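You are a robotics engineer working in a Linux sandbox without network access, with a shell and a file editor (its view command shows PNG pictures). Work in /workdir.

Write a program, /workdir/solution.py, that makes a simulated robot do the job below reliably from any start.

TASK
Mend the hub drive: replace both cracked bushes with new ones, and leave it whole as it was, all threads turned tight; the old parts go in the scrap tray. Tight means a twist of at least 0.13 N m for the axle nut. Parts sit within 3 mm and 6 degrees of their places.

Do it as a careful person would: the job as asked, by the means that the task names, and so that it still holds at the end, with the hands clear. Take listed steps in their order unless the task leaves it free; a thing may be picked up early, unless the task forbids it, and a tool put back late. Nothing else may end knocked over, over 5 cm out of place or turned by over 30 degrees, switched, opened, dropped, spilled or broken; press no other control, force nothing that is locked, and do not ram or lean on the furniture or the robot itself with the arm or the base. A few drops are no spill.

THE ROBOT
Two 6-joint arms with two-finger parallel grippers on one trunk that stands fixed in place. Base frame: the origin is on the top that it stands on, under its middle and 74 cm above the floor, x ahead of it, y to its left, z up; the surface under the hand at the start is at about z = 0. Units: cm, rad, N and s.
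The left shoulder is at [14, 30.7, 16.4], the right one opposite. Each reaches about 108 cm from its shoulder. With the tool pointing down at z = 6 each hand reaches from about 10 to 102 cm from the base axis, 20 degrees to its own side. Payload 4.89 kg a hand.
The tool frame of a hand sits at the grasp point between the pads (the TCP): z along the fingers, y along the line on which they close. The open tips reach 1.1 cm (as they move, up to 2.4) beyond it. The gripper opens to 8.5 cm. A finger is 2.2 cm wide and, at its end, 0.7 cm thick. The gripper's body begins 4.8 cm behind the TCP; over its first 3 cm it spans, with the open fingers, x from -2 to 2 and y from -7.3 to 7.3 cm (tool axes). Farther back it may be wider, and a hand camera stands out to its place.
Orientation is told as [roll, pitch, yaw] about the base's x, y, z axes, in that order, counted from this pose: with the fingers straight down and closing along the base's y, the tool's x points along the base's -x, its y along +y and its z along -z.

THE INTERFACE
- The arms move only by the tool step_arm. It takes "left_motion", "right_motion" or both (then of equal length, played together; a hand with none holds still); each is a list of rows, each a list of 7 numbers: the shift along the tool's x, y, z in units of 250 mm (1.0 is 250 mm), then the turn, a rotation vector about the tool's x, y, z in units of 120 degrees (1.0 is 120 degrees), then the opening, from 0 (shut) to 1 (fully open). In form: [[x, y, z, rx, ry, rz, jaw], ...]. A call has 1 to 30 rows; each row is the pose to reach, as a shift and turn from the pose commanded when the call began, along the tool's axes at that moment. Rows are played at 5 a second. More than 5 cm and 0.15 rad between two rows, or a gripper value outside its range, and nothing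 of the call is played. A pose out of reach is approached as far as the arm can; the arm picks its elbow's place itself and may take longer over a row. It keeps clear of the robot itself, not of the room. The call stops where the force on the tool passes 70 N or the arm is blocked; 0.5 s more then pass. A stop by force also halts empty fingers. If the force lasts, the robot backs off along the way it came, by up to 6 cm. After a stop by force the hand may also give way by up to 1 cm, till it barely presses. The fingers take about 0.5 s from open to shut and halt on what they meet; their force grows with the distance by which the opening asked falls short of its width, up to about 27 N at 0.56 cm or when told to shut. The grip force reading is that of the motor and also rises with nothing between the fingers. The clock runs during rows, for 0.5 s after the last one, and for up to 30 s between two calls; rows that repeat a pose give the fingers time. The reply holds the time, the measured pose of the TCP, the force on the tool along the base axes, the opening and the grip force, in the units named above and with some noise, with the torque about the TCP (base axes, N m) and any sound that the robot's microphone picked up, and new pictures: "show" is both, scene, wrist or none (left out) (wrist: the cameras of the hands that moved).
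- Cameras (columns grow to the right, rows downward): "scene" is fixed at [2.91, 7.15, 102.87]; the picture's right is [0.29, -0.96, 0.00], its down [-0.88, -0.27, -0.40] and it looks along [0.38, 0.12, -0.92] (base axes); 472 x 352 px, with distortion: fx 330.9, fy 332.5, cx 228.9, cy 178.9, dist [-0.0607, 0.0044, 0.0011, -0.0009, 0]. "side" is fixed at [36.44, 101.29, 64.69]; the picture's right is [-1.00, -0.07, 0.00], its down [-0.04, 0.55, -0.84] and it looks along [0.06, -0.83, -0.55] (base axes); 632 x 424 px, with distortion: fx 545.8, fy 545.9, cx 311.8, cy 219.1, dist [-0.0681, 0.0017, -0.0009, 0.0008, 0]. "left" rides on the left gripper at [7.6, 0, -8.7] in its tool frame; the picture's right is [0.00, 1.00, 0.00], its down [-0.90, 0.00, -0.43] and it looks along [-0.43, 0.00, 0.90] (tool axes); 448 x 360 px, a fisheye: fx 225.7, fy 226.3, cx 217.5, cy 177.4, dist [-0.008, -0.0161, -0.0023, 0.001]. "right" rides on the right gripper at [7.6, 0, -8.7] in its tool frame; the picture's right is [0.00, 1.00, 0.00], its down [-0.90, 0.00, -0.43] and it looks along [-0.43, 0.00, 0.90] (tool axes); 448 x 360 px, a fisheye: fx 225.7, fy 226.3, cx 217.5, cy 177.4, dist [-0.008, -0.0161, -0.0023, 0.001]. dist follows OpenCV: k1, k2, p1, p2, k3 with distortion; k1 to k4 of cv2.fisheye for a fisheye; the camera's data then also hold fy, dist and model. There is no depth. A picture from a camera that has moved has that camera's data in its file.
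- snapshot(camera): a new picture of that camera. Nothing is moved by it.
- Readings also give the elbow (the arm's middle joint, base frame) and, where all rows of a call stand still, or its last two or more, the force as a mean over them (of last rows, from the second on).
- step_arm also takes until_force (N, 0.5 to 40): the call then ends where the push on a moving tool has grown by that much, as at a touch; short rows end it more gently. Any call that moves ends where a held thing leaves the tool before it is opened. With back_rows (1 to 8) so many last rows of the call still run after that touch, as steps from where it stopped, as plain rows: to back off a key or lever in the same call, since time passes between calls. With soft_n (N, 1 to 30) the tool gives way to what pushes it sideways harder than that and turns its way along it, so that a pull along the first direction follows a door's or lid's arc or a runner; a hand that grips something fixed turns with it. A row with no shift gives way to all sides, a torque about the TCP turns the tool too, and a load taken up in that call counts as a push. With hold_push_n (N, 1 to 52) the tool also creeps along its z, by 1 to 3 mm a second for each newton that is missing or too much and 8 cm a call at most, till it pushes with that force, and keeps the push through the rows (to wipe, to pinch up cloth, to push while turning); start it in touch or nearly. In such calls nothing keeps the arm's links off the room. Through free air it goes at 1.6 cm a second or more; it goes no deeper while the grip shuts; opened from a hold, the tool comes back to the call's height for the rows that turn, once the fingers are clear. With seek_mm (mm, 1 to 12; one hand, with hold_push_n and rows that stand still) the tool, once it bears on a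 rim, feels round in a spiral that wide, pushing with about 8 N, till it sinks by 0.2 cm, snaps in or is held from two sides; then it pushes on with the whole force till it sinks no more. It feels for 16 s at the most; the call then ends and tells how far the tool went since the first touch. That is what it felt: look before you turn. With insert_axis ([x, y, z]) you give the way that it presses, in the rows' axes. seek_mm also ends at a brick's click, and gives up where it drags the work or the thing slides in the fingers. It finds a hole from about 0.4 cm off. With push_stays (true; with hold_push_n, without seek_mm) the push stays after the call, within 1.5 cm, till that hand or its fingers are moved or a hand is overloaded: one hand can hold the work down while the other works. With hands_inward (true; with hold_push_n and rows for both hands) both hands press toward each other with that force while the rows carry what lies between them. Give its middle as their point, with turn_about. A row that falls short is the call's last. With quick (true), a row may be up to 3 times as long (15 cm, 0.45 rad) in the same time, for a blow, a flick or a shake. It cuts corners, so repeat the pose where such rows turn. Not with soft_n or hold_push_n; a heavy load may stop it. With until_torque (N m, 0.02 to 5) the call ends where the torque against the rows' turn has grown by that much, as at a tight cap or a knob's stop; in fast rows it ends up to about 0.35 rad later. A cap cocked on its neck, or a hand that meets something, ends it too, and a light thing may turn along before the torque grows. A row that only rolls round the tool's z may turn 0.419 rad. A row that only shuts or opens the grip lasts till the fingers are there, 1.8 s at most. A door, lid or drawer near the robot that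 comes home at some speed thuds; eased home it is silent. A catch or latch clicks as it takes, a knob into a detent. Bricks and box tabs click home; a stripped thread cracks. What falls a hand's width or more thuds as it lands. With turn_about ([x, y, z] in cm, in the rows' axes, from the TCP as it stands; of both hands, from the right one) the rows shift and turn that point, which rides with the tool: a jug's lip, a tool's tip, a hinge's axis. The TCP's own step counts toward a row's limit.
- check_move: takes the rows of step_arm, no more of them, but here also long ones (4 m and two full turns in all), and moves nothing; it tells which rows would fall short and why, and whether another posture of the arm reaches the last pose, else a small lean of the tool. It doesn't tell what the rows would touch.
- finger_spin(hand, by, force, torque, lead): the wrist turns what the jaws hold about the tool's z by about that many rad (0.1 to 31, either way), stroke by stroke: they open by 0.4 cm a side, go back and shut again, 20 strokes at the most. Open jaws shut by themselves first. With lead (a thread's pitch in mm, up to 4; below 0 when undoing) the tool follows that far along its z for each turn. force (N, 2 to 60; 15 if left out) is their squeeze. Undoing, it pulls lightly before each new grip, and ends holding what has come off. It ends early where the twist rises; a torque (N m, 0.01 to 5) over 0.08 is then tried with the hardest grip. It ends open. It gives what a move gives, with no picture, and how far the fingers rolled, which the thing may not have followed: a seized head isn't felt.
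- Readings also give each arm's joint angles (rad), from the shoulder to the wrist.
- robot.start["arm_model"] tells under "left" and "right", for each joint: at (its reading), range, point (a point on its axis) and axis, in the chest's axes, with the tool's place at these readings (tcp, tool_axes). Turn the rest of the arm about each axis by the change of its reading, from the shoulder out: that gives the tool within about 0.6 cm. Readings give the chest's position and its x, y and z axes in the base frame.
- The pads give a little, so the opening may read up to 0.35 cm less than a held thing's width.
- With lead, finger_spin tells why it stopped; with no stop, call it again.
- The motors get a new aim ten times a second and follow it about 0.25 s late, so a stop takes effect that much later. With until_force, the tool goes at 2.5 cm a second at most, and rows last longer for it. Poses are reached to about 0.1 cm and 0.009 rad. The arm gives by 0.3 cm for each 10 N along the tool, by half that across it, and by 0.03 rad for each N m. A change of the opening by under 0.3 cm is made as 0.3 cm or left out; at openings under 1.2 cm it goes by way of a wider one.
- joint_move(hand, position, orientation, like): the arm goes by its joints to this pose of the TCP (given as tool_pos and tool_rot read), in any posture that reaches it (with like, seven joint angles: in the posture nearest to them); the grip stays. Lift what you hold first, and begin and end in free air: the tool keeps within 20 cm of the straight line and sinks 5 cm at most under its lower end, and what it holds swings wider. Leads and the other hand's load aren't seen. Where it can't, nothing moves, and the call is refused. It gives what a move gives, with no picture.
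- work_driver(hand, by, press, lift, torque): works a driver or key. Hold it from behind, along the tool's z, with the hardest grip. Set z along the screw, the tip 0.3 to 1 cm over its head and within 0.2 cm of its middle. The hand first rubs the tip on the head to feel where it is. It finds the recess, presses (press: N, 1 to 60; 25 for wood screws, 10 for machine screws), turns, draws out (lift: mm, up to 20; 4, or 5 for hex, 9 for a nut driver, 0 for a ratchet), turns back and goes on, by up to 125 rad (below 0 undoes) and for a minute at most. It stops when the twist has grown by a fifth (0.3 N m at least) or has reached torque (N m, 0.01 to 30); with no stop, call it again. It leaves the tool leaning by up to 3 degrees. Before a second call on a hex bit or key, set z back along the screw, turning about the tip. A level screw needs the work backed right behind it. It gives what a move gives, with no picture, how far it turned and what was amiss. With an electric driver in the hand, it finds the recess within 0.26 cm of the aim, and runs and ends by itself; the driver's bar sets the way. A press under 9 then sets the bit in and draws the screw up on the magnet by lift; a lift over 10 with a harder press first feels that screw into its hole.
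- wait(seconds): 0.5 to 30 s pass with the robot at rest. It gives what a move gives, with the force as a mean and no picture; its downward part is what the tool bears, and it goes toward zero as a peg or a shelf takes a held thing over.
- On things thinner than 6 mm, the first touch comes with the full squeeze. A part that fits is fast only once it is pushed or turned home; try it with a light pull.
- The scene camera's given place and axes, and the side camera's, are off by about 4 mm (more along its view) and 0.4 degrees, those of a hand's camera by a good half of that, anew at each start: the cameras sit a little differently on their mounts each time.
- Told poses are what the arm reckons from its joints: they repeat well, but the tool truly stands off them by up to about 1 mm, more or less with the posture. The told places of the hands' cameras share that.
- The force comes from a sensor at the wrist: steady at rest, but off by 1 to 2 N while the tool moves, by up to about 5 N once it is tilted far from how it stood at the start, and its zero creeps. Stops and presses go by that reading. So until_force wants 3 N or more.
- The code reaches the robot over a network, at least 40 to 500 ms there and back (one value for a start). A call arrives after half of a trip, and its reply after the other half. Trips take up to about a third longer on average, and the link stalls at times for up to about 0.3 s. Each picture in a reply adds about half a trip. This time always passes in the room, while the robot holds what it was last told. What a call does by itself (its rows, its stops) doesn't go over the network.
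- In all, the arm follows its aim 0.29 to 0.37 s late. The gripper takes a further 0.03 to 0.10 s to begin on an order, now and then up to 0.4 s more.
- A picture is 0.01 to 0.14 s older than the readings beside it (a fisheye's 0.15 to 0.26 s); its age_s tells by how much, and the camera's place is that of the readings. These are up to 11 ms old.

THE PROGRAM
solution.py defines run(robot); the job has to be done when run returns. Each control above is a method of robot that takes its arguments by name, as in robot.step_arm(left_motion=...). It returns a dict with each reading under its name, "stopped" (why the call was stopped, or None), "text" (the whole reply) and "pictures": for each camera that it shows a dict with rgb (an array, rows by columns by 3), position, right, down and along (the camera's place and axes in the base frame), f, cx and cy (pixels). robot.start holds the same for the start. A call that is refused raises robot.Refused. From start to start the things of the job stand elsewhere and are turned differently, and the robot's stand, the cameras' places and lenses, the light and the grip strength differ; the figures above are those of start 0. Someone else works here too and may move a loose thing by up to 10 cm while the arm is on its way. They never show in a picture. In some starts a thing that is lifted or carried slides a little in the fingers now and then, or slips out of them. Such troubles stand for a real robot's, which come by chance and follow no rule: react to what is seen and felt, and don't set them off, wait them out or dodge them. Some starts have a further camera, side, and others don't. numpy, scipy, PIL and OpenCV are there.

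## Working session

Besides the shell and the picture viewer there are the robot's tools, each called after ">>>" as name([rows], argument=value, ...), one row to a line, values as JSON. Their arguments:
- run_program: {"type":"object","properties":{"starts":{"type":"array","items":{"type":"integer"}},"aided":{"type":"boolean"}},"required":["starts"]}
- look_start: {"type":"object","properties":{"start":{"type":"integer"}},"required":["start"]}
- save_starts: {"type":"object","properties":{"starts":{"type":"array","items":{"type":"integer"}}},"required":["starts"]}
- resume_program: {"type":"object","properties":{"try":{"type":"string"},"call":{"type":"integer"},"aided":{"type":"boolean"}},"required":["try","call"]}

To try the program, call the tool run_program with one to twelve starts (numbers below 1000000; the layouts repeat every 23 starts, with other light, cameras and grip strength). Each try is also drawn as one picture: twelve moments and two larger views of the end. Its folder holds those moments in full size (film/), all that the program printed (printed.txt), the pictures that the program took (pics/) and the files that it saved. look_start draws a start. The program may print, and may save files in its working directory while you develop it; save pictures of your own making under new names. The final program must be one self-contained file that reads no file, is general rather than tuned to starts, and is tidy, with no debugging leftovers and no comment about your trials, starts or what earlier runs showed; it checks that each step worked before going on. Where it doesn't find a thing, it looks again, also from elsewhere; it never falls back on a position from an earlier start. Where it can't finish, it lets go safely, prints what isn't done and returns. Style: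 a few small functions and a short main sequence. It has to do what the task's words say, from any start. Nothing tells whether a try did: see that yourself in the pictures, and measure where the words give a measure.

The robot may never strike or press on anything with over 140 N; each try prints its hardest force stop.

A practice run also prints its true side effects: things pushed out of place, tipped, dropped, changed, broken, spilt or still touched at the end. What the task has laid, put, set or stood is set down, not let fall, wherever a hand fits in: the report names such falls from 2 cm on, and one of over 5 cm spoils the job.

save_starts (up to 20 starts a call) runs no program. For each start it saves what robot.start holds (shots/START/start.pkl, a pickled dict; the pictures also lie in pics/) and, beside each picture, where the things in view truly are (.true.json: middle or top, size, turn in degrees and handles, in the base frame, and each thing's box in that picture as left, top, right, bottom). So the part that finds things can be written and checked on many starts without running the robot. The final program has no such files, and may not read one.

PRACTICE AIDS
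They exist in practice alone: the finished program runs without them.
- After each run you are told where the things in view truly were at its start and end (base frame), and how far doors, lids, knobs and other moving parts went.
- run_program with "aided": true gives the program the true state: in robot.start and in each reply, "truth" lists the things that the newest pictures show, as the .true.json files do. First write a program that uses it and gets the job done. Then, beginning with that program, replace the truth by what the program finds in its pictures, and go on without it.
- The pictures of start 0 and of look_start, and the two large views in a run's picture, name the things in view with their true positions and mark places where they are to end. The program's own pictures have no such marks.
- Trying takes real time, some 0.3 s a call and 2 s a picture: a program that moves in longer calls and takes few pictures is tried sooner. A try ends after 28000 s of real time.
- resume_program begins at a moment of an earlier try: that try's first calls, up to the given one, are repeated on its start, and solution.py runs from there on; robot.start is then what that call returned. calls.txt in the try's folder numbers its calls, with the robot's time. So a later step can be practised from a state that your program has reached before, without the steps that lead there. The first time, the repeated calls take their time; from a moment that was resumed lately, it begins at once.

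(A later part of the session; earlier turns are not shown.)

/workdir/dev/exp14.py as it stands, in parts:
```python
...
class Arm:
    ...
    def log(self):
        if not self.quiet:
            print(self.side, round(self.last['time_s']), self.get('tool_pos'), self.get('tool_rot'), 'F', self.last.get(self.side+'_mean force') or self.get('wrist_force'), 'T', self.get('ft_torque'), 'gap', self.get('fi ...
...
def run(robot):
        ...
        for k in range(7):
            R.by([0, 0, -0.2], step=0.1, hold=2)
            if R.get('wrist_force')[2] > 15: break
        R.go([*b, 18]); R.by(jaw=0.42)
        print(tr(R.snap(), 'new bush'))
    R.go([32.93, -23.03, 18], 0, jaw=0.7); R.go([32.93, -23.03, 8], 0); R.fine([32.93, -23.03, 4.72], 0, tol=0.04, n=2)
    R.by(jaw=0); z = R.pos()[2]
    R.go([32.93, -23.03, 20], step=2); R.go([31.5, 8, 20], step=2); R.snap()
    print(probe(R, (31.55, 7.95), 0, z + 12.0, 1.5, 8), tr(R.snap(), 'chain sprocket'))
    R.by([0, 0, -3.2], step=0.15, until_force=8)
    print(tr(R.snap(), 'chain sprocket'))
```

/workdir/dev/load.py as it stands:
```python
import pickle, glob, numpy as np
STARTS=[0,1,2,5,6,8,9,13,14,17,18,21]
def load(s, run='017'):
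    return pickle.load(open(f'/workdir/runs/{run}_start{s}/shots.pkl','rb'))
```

View /workdir/m1.png

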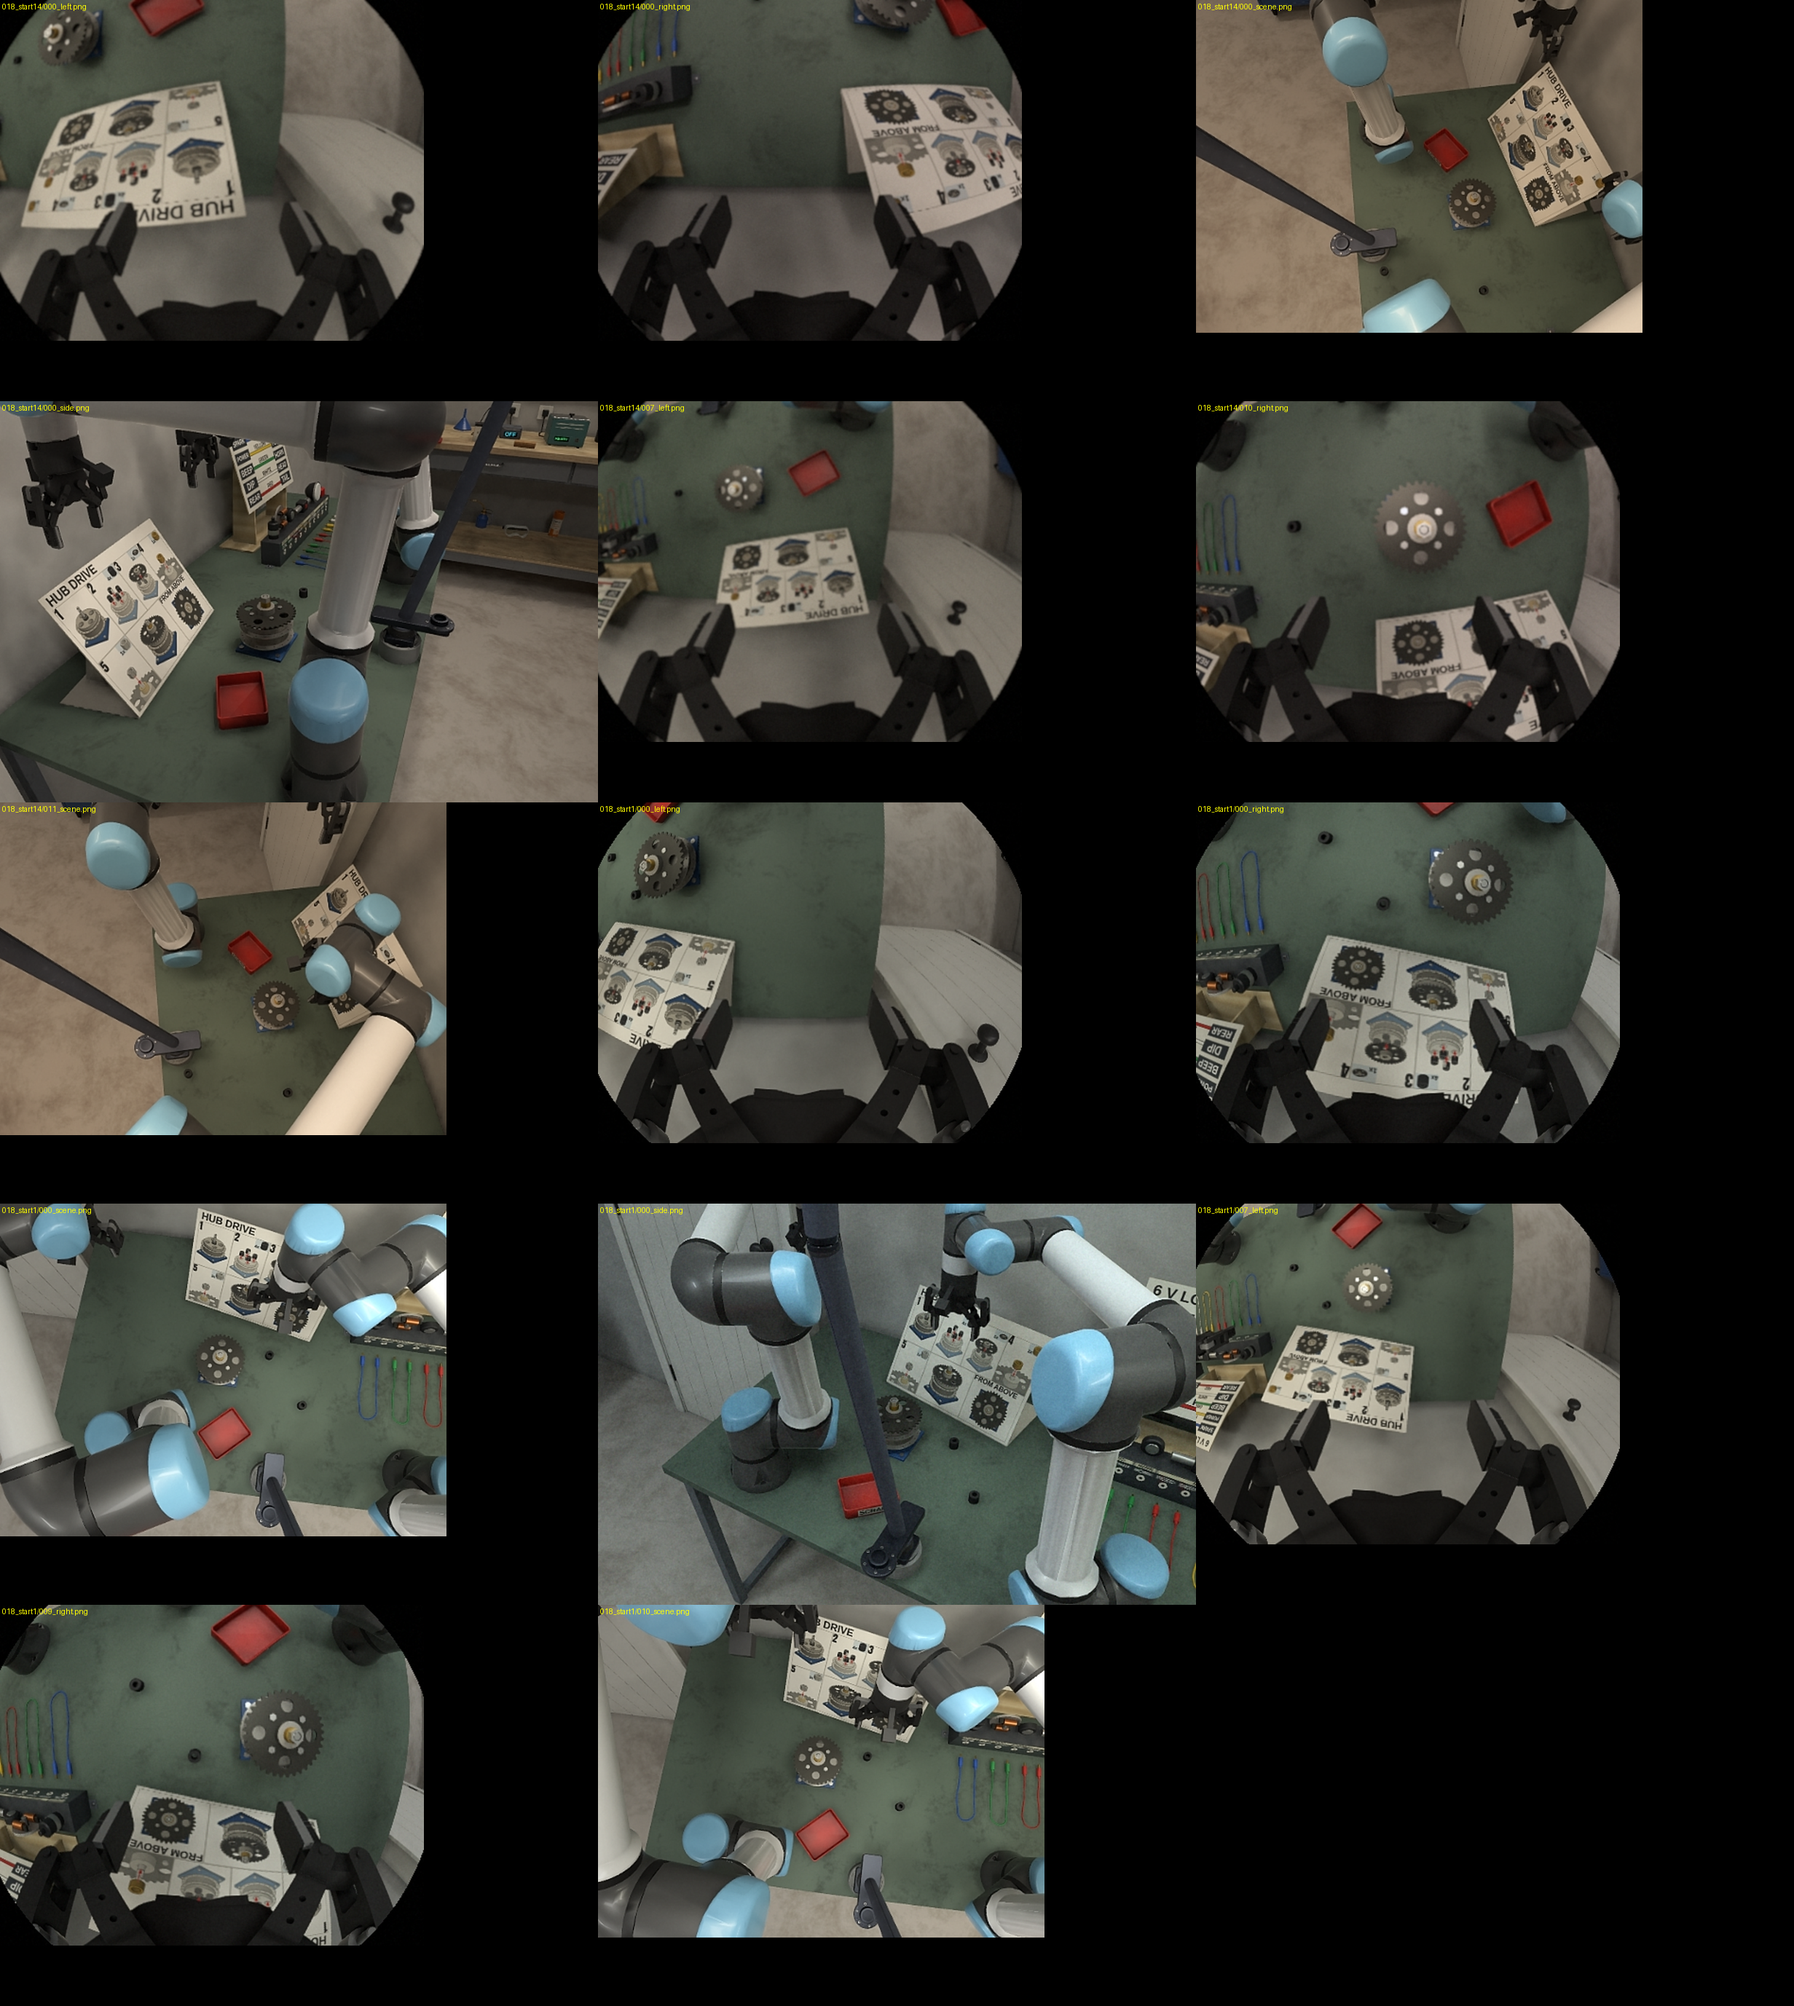

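```bash
cd /workdir && cat > dev/vis0.py <<'E'
import numpy as np, cv2, math
from scipy.spatial.transform import Rotation as Rot
class View:
    def __init__(self, pic, mount=np.zeros(6)):
        self.pic = pic
        axes = np.column_stack([pic["right"], pic["down"], pic["along"]])
        self.origin = np.asarray(pic["position"]) + axes @ mount[:3]
        self.axes = axes @ Rot.from_rotvec(mount[3:]).as_matrix()
        self.rgb = np.asarray(pic["rgb"], np.float32)
    def project(self, points):
        c = (np.asarray(points) - self.origin) @ self.axes
        r = np.hypot(c[..., 0], c[..., 1]) + 1e-9
        t = np.arctan2(r, c[..., 2])
        scale = t * np.polyval([*self.pic["dist"][::-1], 1], t * t) / r
        return c[..., :2] * scale[..., None] * (self.pic["f"], self.pic["fy"]) + (self.pic["cx"], self.pic["cy"])
    def top(self, c, half, res, z):
        n = int(2*half/res)+1
        g = (np.arange(n)-(n-1)/2)*res
        P = np.stack(np.broadcast_arrays(c[0]-g[:,None], c[1]-g[None,:], z), -1)
        return cv2.remap(self.rgb, self.project(P).astype(np.float32), None, cv2.INTER_CUBIC)
E
python - <<'E'
import sys; sys.path.insert(0,'dev')
from load import *; from vis0 import *
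from PIL import Image
rows=[]
for s in (0,6):
    d=load(s); r=[]
    for e in d[4:8]:
        im=e['pic']['rgb'][40:220,126:306]
        r.append(cv2.resize((255*(im/255.)**0.7).astype(np.uint8),None,fx=2.5,fy=2.5,interpolation=cv2.INTER_CUBIC))
    rows.append(np.hstack(r))
Image.fromarray(np.vstack(rows)).save('m1.png')
E
```

```text
(no output)
```

View /workdir/m1.png

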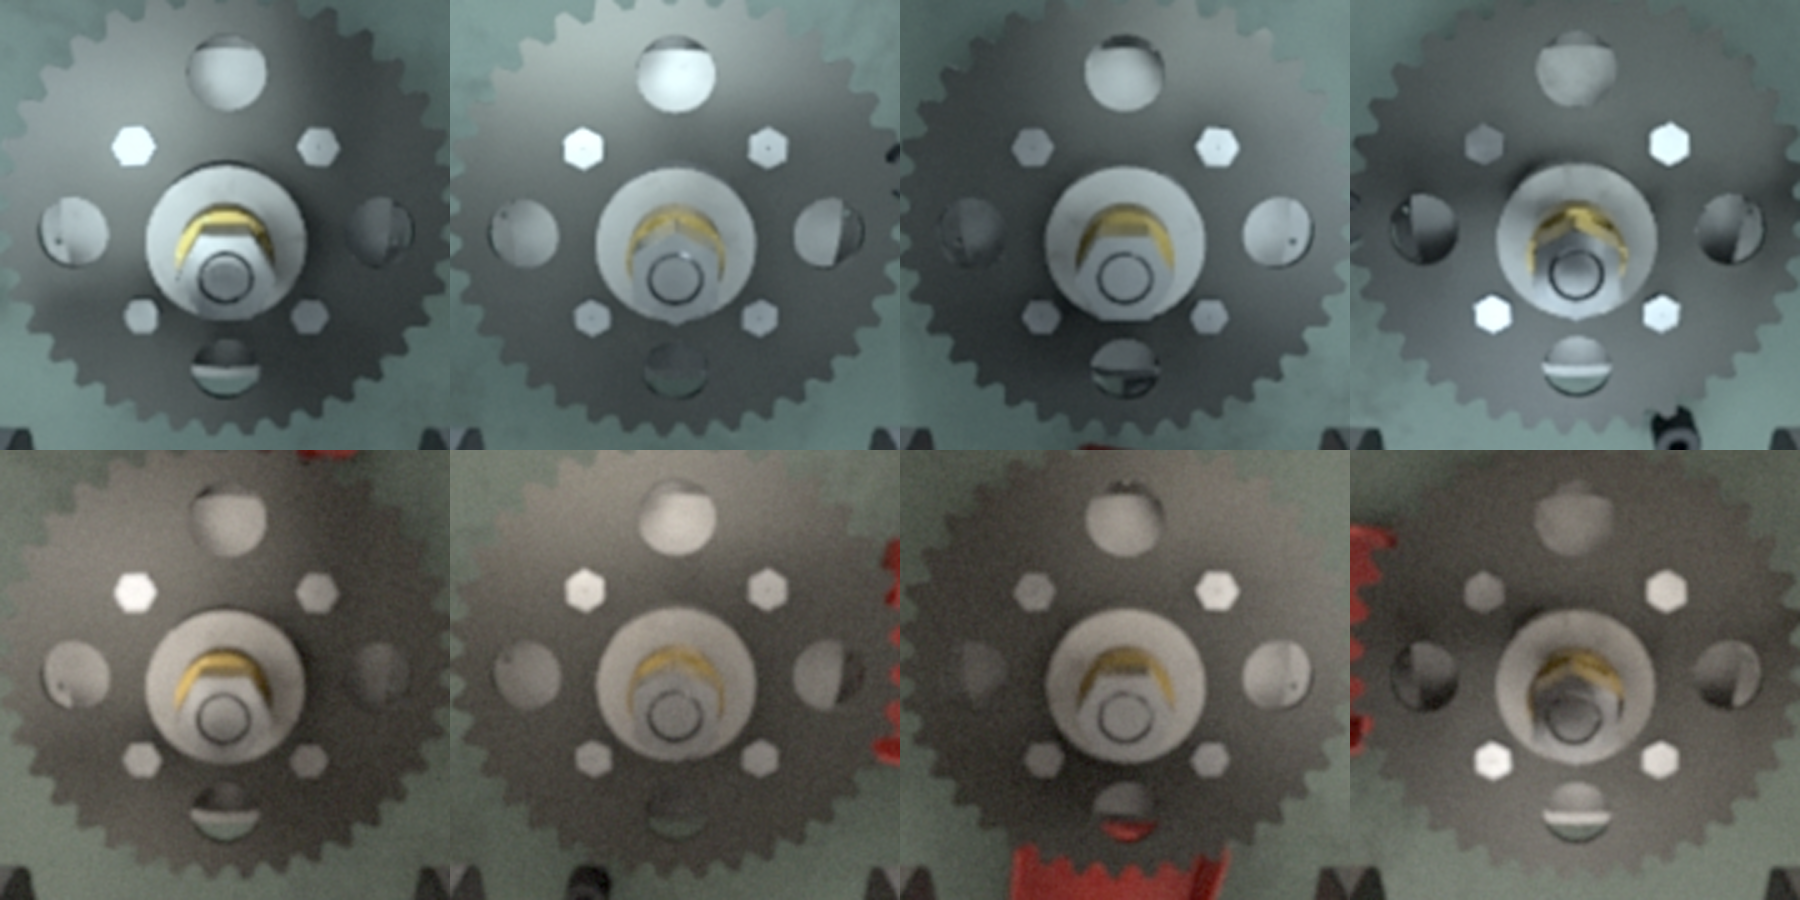

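```bash
cd /workdir && cat >> dev/vis0.py <<'E'
    def ray(self, px):
        d = (np.asarray(px, float) - (self.pic["cx"], self.pic["cy"])) / (self.pic["f"], self.pic["fy"])
        r = np.hypot(d[..., 0], d[..., 1]) + 1e-9
        t = r
        for _ in range(6):
            t = r / np.polyval([*self.pic["dist"][::-1], 1], t * t)
        return np.concatenate([d * (np.sin(t) / r)[..., None], np.cos(t)[..., None]], -1) @ self.axes.T
    def ground(self, px, z):
        d = self.ray(px)
        return self.origin + d * ((z - self.origin[2]) / d[..., 2:])
    def grad(self):
        if not hasattr(self, '_g'):
            g = cv2.GaussianBlur(np.log(self.rgb.mean(2) + 20), (0, 0), 0.9)
            self._g = np.dstack([cv2.Sobel(g, cv2.CV_32F, 1, 0), cv2.Sobel(g, cv2.CV_32F, 0, 1)]) / 8
        return self._g

def ring(c, r, n=24, phase=0.0):
    a = phase + np.arange(n) * 2 * math.pi / n
    return np.asarray(c, float) + r * np.column_stack([np.cos(a), np.sin(a), 0 * a])

def edge_points(poly):
    closed = np.vstack([poly, poly[:1]])
    s = np.concatenate([[0], np.cumsum(np.linalg.norm(np.diff(closed, axis=0), axis=1))])
    t = np.linspace(0, s[-1], max(12, int(s[-1] / 2)) + 1)
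    p = np.column_stack([np.interp(t, s, closed[:, k]) for k in (0, 1)])
    mid, d = (p[1:] + p[:-1]) / 2, np.diff(p, axis=0)
    n = d[:, ::-1] * (1, -1) / np.linalg.norm(d, axis=1)[:, None]
    return mid, n * np.sign(np.sum(n * (mid - mid.mean(0))))

def match(view, edges, reach, cap=0.08):
    P, N, S = [], [], []
    for poly, sign in edges:
        p, n = edge_points(poly)
        P.append(p); N.append(n); S.append(np.full(len(p), sign))
    P, N, S = np.vstack(P), np.vstack(N), np.concatenate(S)
    best = np.zeros(2)
    for span, step in ((reach, 1.0), (1.0, 0.1)):
        g = np.arange(-round(span/step), round(span/step) + 1) * step
        shifts = best + np.stack(np.meshgrid(g, g), -1).reshape(-1, 2)
        v = (cv2.remap(view.grad(), (shifts[:, None] + P).astype(np.float32), None, cv2.INTER_CUBIC) * N).sum(2)
        score = np.tanh(np.where(S == 0, np.abs(v), -v * S) / cap).mean(1)
        best = shifts[score.argmax()]
    return best, score.max()
E
cat > dev/cal.py <<'E'
import sys; sys.path.insert(0,'dev')
from load import *; from vis0 import *
from scipy.optimize import least_squares
def feats(h, zb=10.15, rb=3.5):
    return np.array([[h[0]+rb*math.cos(h[2]+math.pi/4+k*math.pi/2), h[1]+rb*math.sin(h[2]+math.pi/4+k*math.pi/2), zb] for k in range(4)]+[[h[0],h[1],11.3],[h[0],h[1],13.8]])
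def edges(v, F, h):
    E=[[(v.project(ring(f,0.55,6,h[2])),1)] for f in F[:4]]
    E.append([(v.project(ring(F[4],2.1)),1)])
    E.append([(v.project(ring(F[5],0.45)),1),(v.project(ring(F[5],0.66)),-1)])
    return E
data={}
for s in STARTS:
    d=load(s); hub=[t['centre'][:2] for t in d[3]['truth'] if t['name']=='chain sprocket'][0]
    h=np.array([*hub,0.]); obs=[]
    for e in d[3:8]:
        v=View(e['pic']); F=feats(h); E=edges(v,F,h)
        sh,sc=match(v,sum(E[:5],[]),12)
        o=[];scs=[]
        for f,ed in zip(F,E):
            s2,sc=match(v,[(p+sh,g) for p,g in ed],2); o.append(v.project(f)+sh+s2); scs.append(sc)
        obs.append(np.array(o))
    data[s]=(d[3:8],obs,h)
    print(s,np.round(scs,2))
pickle.dump(data,open('/tmp/cal.pkl','wb'))
for zb in (10.0,10.1,10.2,10.3):
  out=[]
  for s in STARTS:
    d,obs,h=data[s]
    def res(x):
        return np.concatenate([(View(e['pic'],x[:6]).project(feats(x[6:],zb))-o).ravel() for e,o in zip(d,obs)]+[x[:3]/0.25*0.15,x[3:6]/0.005*0.15])
    r=least_squares(res,np.r_[np.zeros(6),h],loss='soft_l1',f_scale=0.3)
    out.append(np.r_[r.x[:3],np.degrees(r.x[3:6]),r.x[6:8]-h[:2],np.degrees(r.x[8]),np.sqrt(np.mean(r.fun**2))])
    R=r.fun[:-6].reshape(5,6,2)
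    data[s]=(d,obs,h)
  np.set_printoptions(precision=3,suppress=True,linewidth=150)
  print(zb,'mean',np.mean(out,0),'\n std',np.std(out,0))
  if zb==10.1: print(np.array(out)); print(R.mean(0))
E
python dev/cal.py
```

```text
0 [0.93 1.   1.   1.   0.97 0.86]
1 [0.97 1.   1.   1.   0.71 0.85]
2 [0.99 1.   1.   1.   0.99 0.8 ]
5 [0.98 1.   1.   1.   0.99 0.98]
6 [0.95 0.99 0.99 0.99 0.96 0.63]
8 [0.92 0.98 0.99 0.99 0.93 0.72]
9 [0.99 1.   1.   1.   0.98 0.8 ]
13 [0.99 1.   1.   1.   0.99 0.98]
14 [0.95 0.99 0.99 1.   0.92 0.79]
17 [0.98 1.   1.   1.   0.99 0.76]
18 [0.97 1.   1.   1.   0.96 0.87]
21 [0.97 0.99 0.99 1.   0.98 0.73]
10.0 mean [ 0.087  0.028  0.54  -0.091  0.202  0.024 -0.014 -0.004  0.052  0.211] 
 std [0.089 0.132 0.167 0.167 0.156 0.116 0.043 0.017 0.15  0.029]
10.1 mean [ 0.086  0.026  0.454 -0.213  0.205  0.012 -0.013 -0.004  0.068  0.213] 
 std [0.089 0.13  0.166 0.171 0.156 0.111 0.043 0.017 0.153 0.037]
[[ 0.013 -0.039  0.564 -0.376  0.385  0.107 -0.022  0.002 -0.108  0.19 ]
 [ 0.171  0.14   0.516 -0.376  0.107  0.127 -0.108  0.018 -0.137  0.248]
 [ 0.106  0.034  0.311  0.195  0.286  0.007  0.047  0.015 -0.098  0.239]
 [ 0.054  0.055  0.189 -0.25   0.53  -0.059 -0.004 -0.014  0.193  0.202]
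 [ 0.176  0.238  0.425 -0.117 -0.096 -0.115 -0.072 -0.008 -0.017  0.2  ]
 [ 0.014 -0.133  0.605 -0.072  0.2    0.062 -0.007 -0.031  0.075  0.193]
 [ 0.122 -0.107  0.492 -0.229  0.206  0.182  0.05  -0.017 -0.045  0.265]
 [-0.053  0.102  0.146 -0.322  0.039  0.018 -0.016  0.016  0.054  0.167]
 [ 0.089  0.239  0.73  -0.409  0.21  -0.243 -0.002 -0.024  0.271  0.159]
 [ 0.191 -0.039  0.5   -0.073  0.195 -0.049  0.006 -0.009  0.059  0.267]
 [-0.057 -0.169  0.591 -0.372  0.303  0.019 -0.035  0.02   0.218  0.249]
 [ 0.213 -0.014  0.378 -0.153  0.099  0.089  0.011 -0.017  0.35   0.183]]
[[ 0.028  0.014]
 [-0.069  0.128]
 [ 0.061  0.061]
 [ 0.048  0.011]
 [-0.067 -0.075]
 [-0.023 -0.335]]
10.2 mean [ 0.086  0.023  0.367 -0.337  0.208  0.004 -0.011 -0.004  0.077  0.276] 
 std [0.09  0.125 0.164 0.179 0.155 0.113 0.042 0.017 0.154 0.044]
10.3 mean [ 0.087  0.027  0.278 -0.444  0.207  0.    -0.01  -0.004  0.076  0.373] 
 std [0.09  0.121 0.164 0.199 0.152 0.12  0.042 0.018 0.155 0.049]
```

```bash
cd /workdir && cat > dev/cal2.py <<'E'
import sys; sys.path.insert(0,'dev')
from load import *; from vis0 import *
from scipy.optimize import least_squares
data=pickle.load(open('/tmp/cal.pkl','rb'))
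def feats(h,g):
    return np.array([[h[0]+g[1]*math.cos(h[2]+math.pi/4+k*math.pi/2), h[1]+g[1]*math.sin(h[2]+math.pi/4+k*math.pi/2), g[0]] for k in range(4)]+[[h[0],h[1],g[2]],[h[0],h[1],g[3]]])
def res(X, free):
    g=X[:6]; out=[]
    for i,s in enumerate(STARTS):
        d,obs,h=data[s]; x=X[6+9*i:15+9*i]
        for e,o in zip(d,obs):
            e['pic']['rgb']=np.zeros((1,1,3))
            out.append((View(e['pic'],x[:6]).project(feats(h+x[6:],g))+g[4:6]*free-o).ravel())
        out+= [x[:3]/0.15*0.15,x[3:6]/0.003*0.15]
    return np.concatenate(out)
np.set_printoptions(precision=3,suppress=True,linewidth=150)
for free in (0,1):
    r=least_squares(res,np.r_[10.1,3.5,11.3,13.8,0,0,np.zeros(9*12)],args=(free,),loss='soft_l1',f_scale=0.3)
    print(r.x[:6], np.sqrt(np.mean(r.fun**2))); M=r.x[6:].reshape(12,9); M[:,[3,4,5,8]]*=57.3; print(M.mean(0),M.std(0))
    print(r.fun.reshape(12,-1)[:,:60].reshape(12,5,6,2).mean(0).reshape(5,12))
E
python dev/cal2.py
```

```text
[ 10.052   3.601  11.311  13.901  -2.693 -10.551] 0.18744076589405112
[ 0.091  0.087  0.035 -0.254  0.189  0.034 -0.014 -0.005  0.042] [0.093 0.136 0.17  0.17  0.153 0.057 0.043 0.018 0.134]
[[-0.047  0.065  0.035  0.078 -0.023 -0.006  0.032  0.129 -0.005  0.089  0.077 -0.258]
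 [ 0.05   0.083 -0.078 -0.015  0.075 -0.048 -0.088  0.052 -0.039 -0.099 -0.104  0.465]
 [ 0.085 -0.045  0.008  0.023 -0.054 -0.039 -0.006 -0.026 -0.103 -0.014  0.144 -0.382]
 [ 0.063  0.099 -0.124 -0.03  -0.021 -0.005 -0.013 -0.018 -0.008  0.106  0.012  0.207]
 [-0.038 -0.06   0.03  -0.05   0.097 -0.13   0.06   0.032  0.061 -0.066 -0.152 -0.293]]
[10.037  3.606 11.292 13.883 -0.792 -1.2  ] 0.18361868589537267
[ 0.088  0.077  0.027  0.026  0.006 -0.016 -0.013 -0.004  0.075] [0.093 0.136 0.171 0.169 0.149 0.059 0.043 0.018 0.137]
[[-0.046  0.061  0.022  0.041 -0.042 -0.043  0.018  0.116 -0.013  0.065  0.07  -0.278]
 [ 0.036  0.081 -0.068 -0.017  0.081 -0.051 -0.083  0.069 -0.027 -0.098 -0.088  0.465]
 [ 0.088 -0.024 -0.009  0.027 -0.046 -0.036 -0.002 -0.025 -0.094 -0.007  0.157 -0.376]
 [ 0.062  0.099 -0.126 -0.01  -0.043 -0.004 -0.009 -0.016 -0.005  0.111  0.018  0.211]
 [-0.033 -0.063  0.031 -0.055  0.097 -0.114  0.04   0.029  0.067 -0.066 -0.142 -0.295]]
```

```bash
cd /workdir && cat runs/008_start0/pics/112_right.json; cat >> dev/load.py <<'E'
import json
from PIL import Image
def pic(path):
    j=json.load(open(path+'.json'))
    j={k:(np.array(v) if isinstance(v,list) else v) for k,v in j.items()}
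    j['rgb']=np.array(Image.open(path+'.png').convert('RGB'))
    return j
E
cat > dev/cal3.py <<'E'
import sys; sys.path.insert(0,'dev')
from load import *; from vis0 import *
from scipy.optimize import least_squares
np.set_printoptions(precision=3,suppress=True,linewidth=150)
data=pickle.load(open('/tmp/cal.pkl','rb'))
def feats(h,g=(10.05,3.6,11.3,13.88)):
    return np.array([[h[0]+g[1]*math.cos(h[2]+math.pi/4+k*math.pi/2), h[1]+g[1]*math.sin(h[2]+math.pi/4+k*math.pi/2), g[0]] for k in range(4)]+[[h[0],h[1],g[2]],[h[0],h[1],g[3]]])
M={}
for s in STARTS:
    d,obs,h=data[s]
    def res(x):
        return np.concatenate([(View(e['pic'],x[:6]).project(feats(x[6:]))-o).ravel() for e,o in zip(d,obs)]+[x[:3]/0.2*0.15,x[3:6]/0.004*0.15])
    M[s]=least_squares(res,np.r_[np.zeros(6),h],loss='soft_l1',f_scale=0.3).x
pickle.dump(M,open('/tmp/mounts.pkl','wb'))
m=M[0]; print(m)
for n in (112,116,120,126):
    v=View(pic(f'runs/008_start0/pics/{n}_right'),m[:6]); o=[]
    for sx,sy in ((-1,-1),(-1,1)):
        c=np.array([31.5+2.5*sx,8+2.5*sy,9.1])
        best=None
        for r in (1.2,1.25,1.3):
            hull=cv2.convexHull(v.project(np.vstack([ring(c,r),ring(c-[0,0,1.1],r)])).astype(np.float32))[:,0]
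            sh,sc=match(v,[(hull,-1)],4,cap=0.5)
            o.append((v.ground(v.project(c)+sh,9.1)[:2]-m[6:8]).round(3).tolist()+[round(float(sc),3)])
    print(n,o)
E
python dev/cal3.py
```

```text
{"position": [28.3, 7.94, 22.77], "right": [-0.0002, 1.0, -0.0039], "down": [0.9018, 0.002, 0.4322], "along": [0.4322, -0.0035, -0.9018], "f": 225.7, "cx": 217.5, "cy": 177.4, "fy": 226.3, "dist": [-0.008, -0.0161, -0.0023, 0.001], "model": "fisheye", "age_s": 0.231}[ 0.014  0.007  0.157 -0.008  0.007  0.002 31.479  8.002 -0.002]
112 [[-2.539, -2.49, 0.631], [-2.546, -2.495, 0.639], [-2.545, -2.489, 0.482], [-2.535, 2.525, 0.583], [-2.535, 2.531, 0.612], [-2.529, 2.531, 0.484]]
116 [[-2.514, -2.535, 0.652], [-2.514, -2.541, 0.665], [-2.514, -2.535, 0.511], [-2.527, 2.533, 0.567], [-2.527, 2.533, 0.57], [-2.522, 2.547, 0.463]]
120 [[-2.521, -2.531, 0.641], [-2.521, -2.531, 0.618], [-2.514, -2.524, 0.486], [-2.513, 2.548, 0.635], [-2.513, 2.548, 0.612], [-2.506, 2.554, 0.484]]
126 [[-2.529, -2.537, 0.58], [-2.522, -2.537, 0.577], [-2.53, -2.565, 0.47], [-2.496, 2.542, 0.69], [-2.496, 2.542, 0.682], [-2.491, 2.535, 0.508]]
```

```bash
cd /workdir && cat > dev/cls.py <<'E'
import sys; sys.path.insert(0,'dev')
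from load import *; from vis0 import *
def feats(rgb):
    r,g,b=np.log(cv2.GaussianBlur(rgb.astype(np.float32),(0,0),1.2)+6).transpose(2,0,1)
    return (r+g+b)/3, g-(r+b)/2, r-b
def classes(rgb):
    L,G,Wm=feats(rgb)
    ok=(G>0.05)&(G<0.35)&(L>3.3)
    L0,G0,W0=(np.median(c[ok]) for c in (L,G,Wm))
    tab=(G>0.55*G0)&(abs(Wm-W0)<0.3)&(L>L0-0.9)
    bg=cv2.GaussianBlur(L*tab,(0,0),15)/(cv2.GaussianBlur(tab.astype(np.float32),(0,0),15)+1e-6)
    out=np.zeros(rgb.shape,np.uint8)+128
    out[tab]=(0,160,0)
    out[(L<bg-0.45)&(G<0.7*G0)]=0
    out[(Wm>W0+0.5)&(G>0)]=(255,255,0)
    out[(Wm>W0+0.5)&(G<-0.15)]=(255,0,0)
    return out,(L0,G0,W0)
ims=[]
for s in (0,6,8,14,18,5):
    d=load(s)
    for k in (1,2):
        o,st=classes(d[k]['pic']['rgb']); ims.append(o)
    print(s,np.round(st,2))
for n in ('007_start0/pics/063','007_start0/pics/080','008_start0/pics/106','008_start0/pics/110'):
    ims.append(classes(pic('runs/'+n+'_right')['rgb'])[0])
Image.fromarray(np.vstack([np.hstack(ims[k:k+4]) for k in range(0,16,4)])).save('m1.png')
E
python dev/cls.py
```

```text
0 [ 4.49  0.14 -0.24]
6 [4.25 0.11 0.06]
8 [4.37 0.1  0.04]
14 [4.27 0.1  0.08]
18 [4.22 0.13 0.14]
5 [ 4.26  0.11 -0.02]
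```

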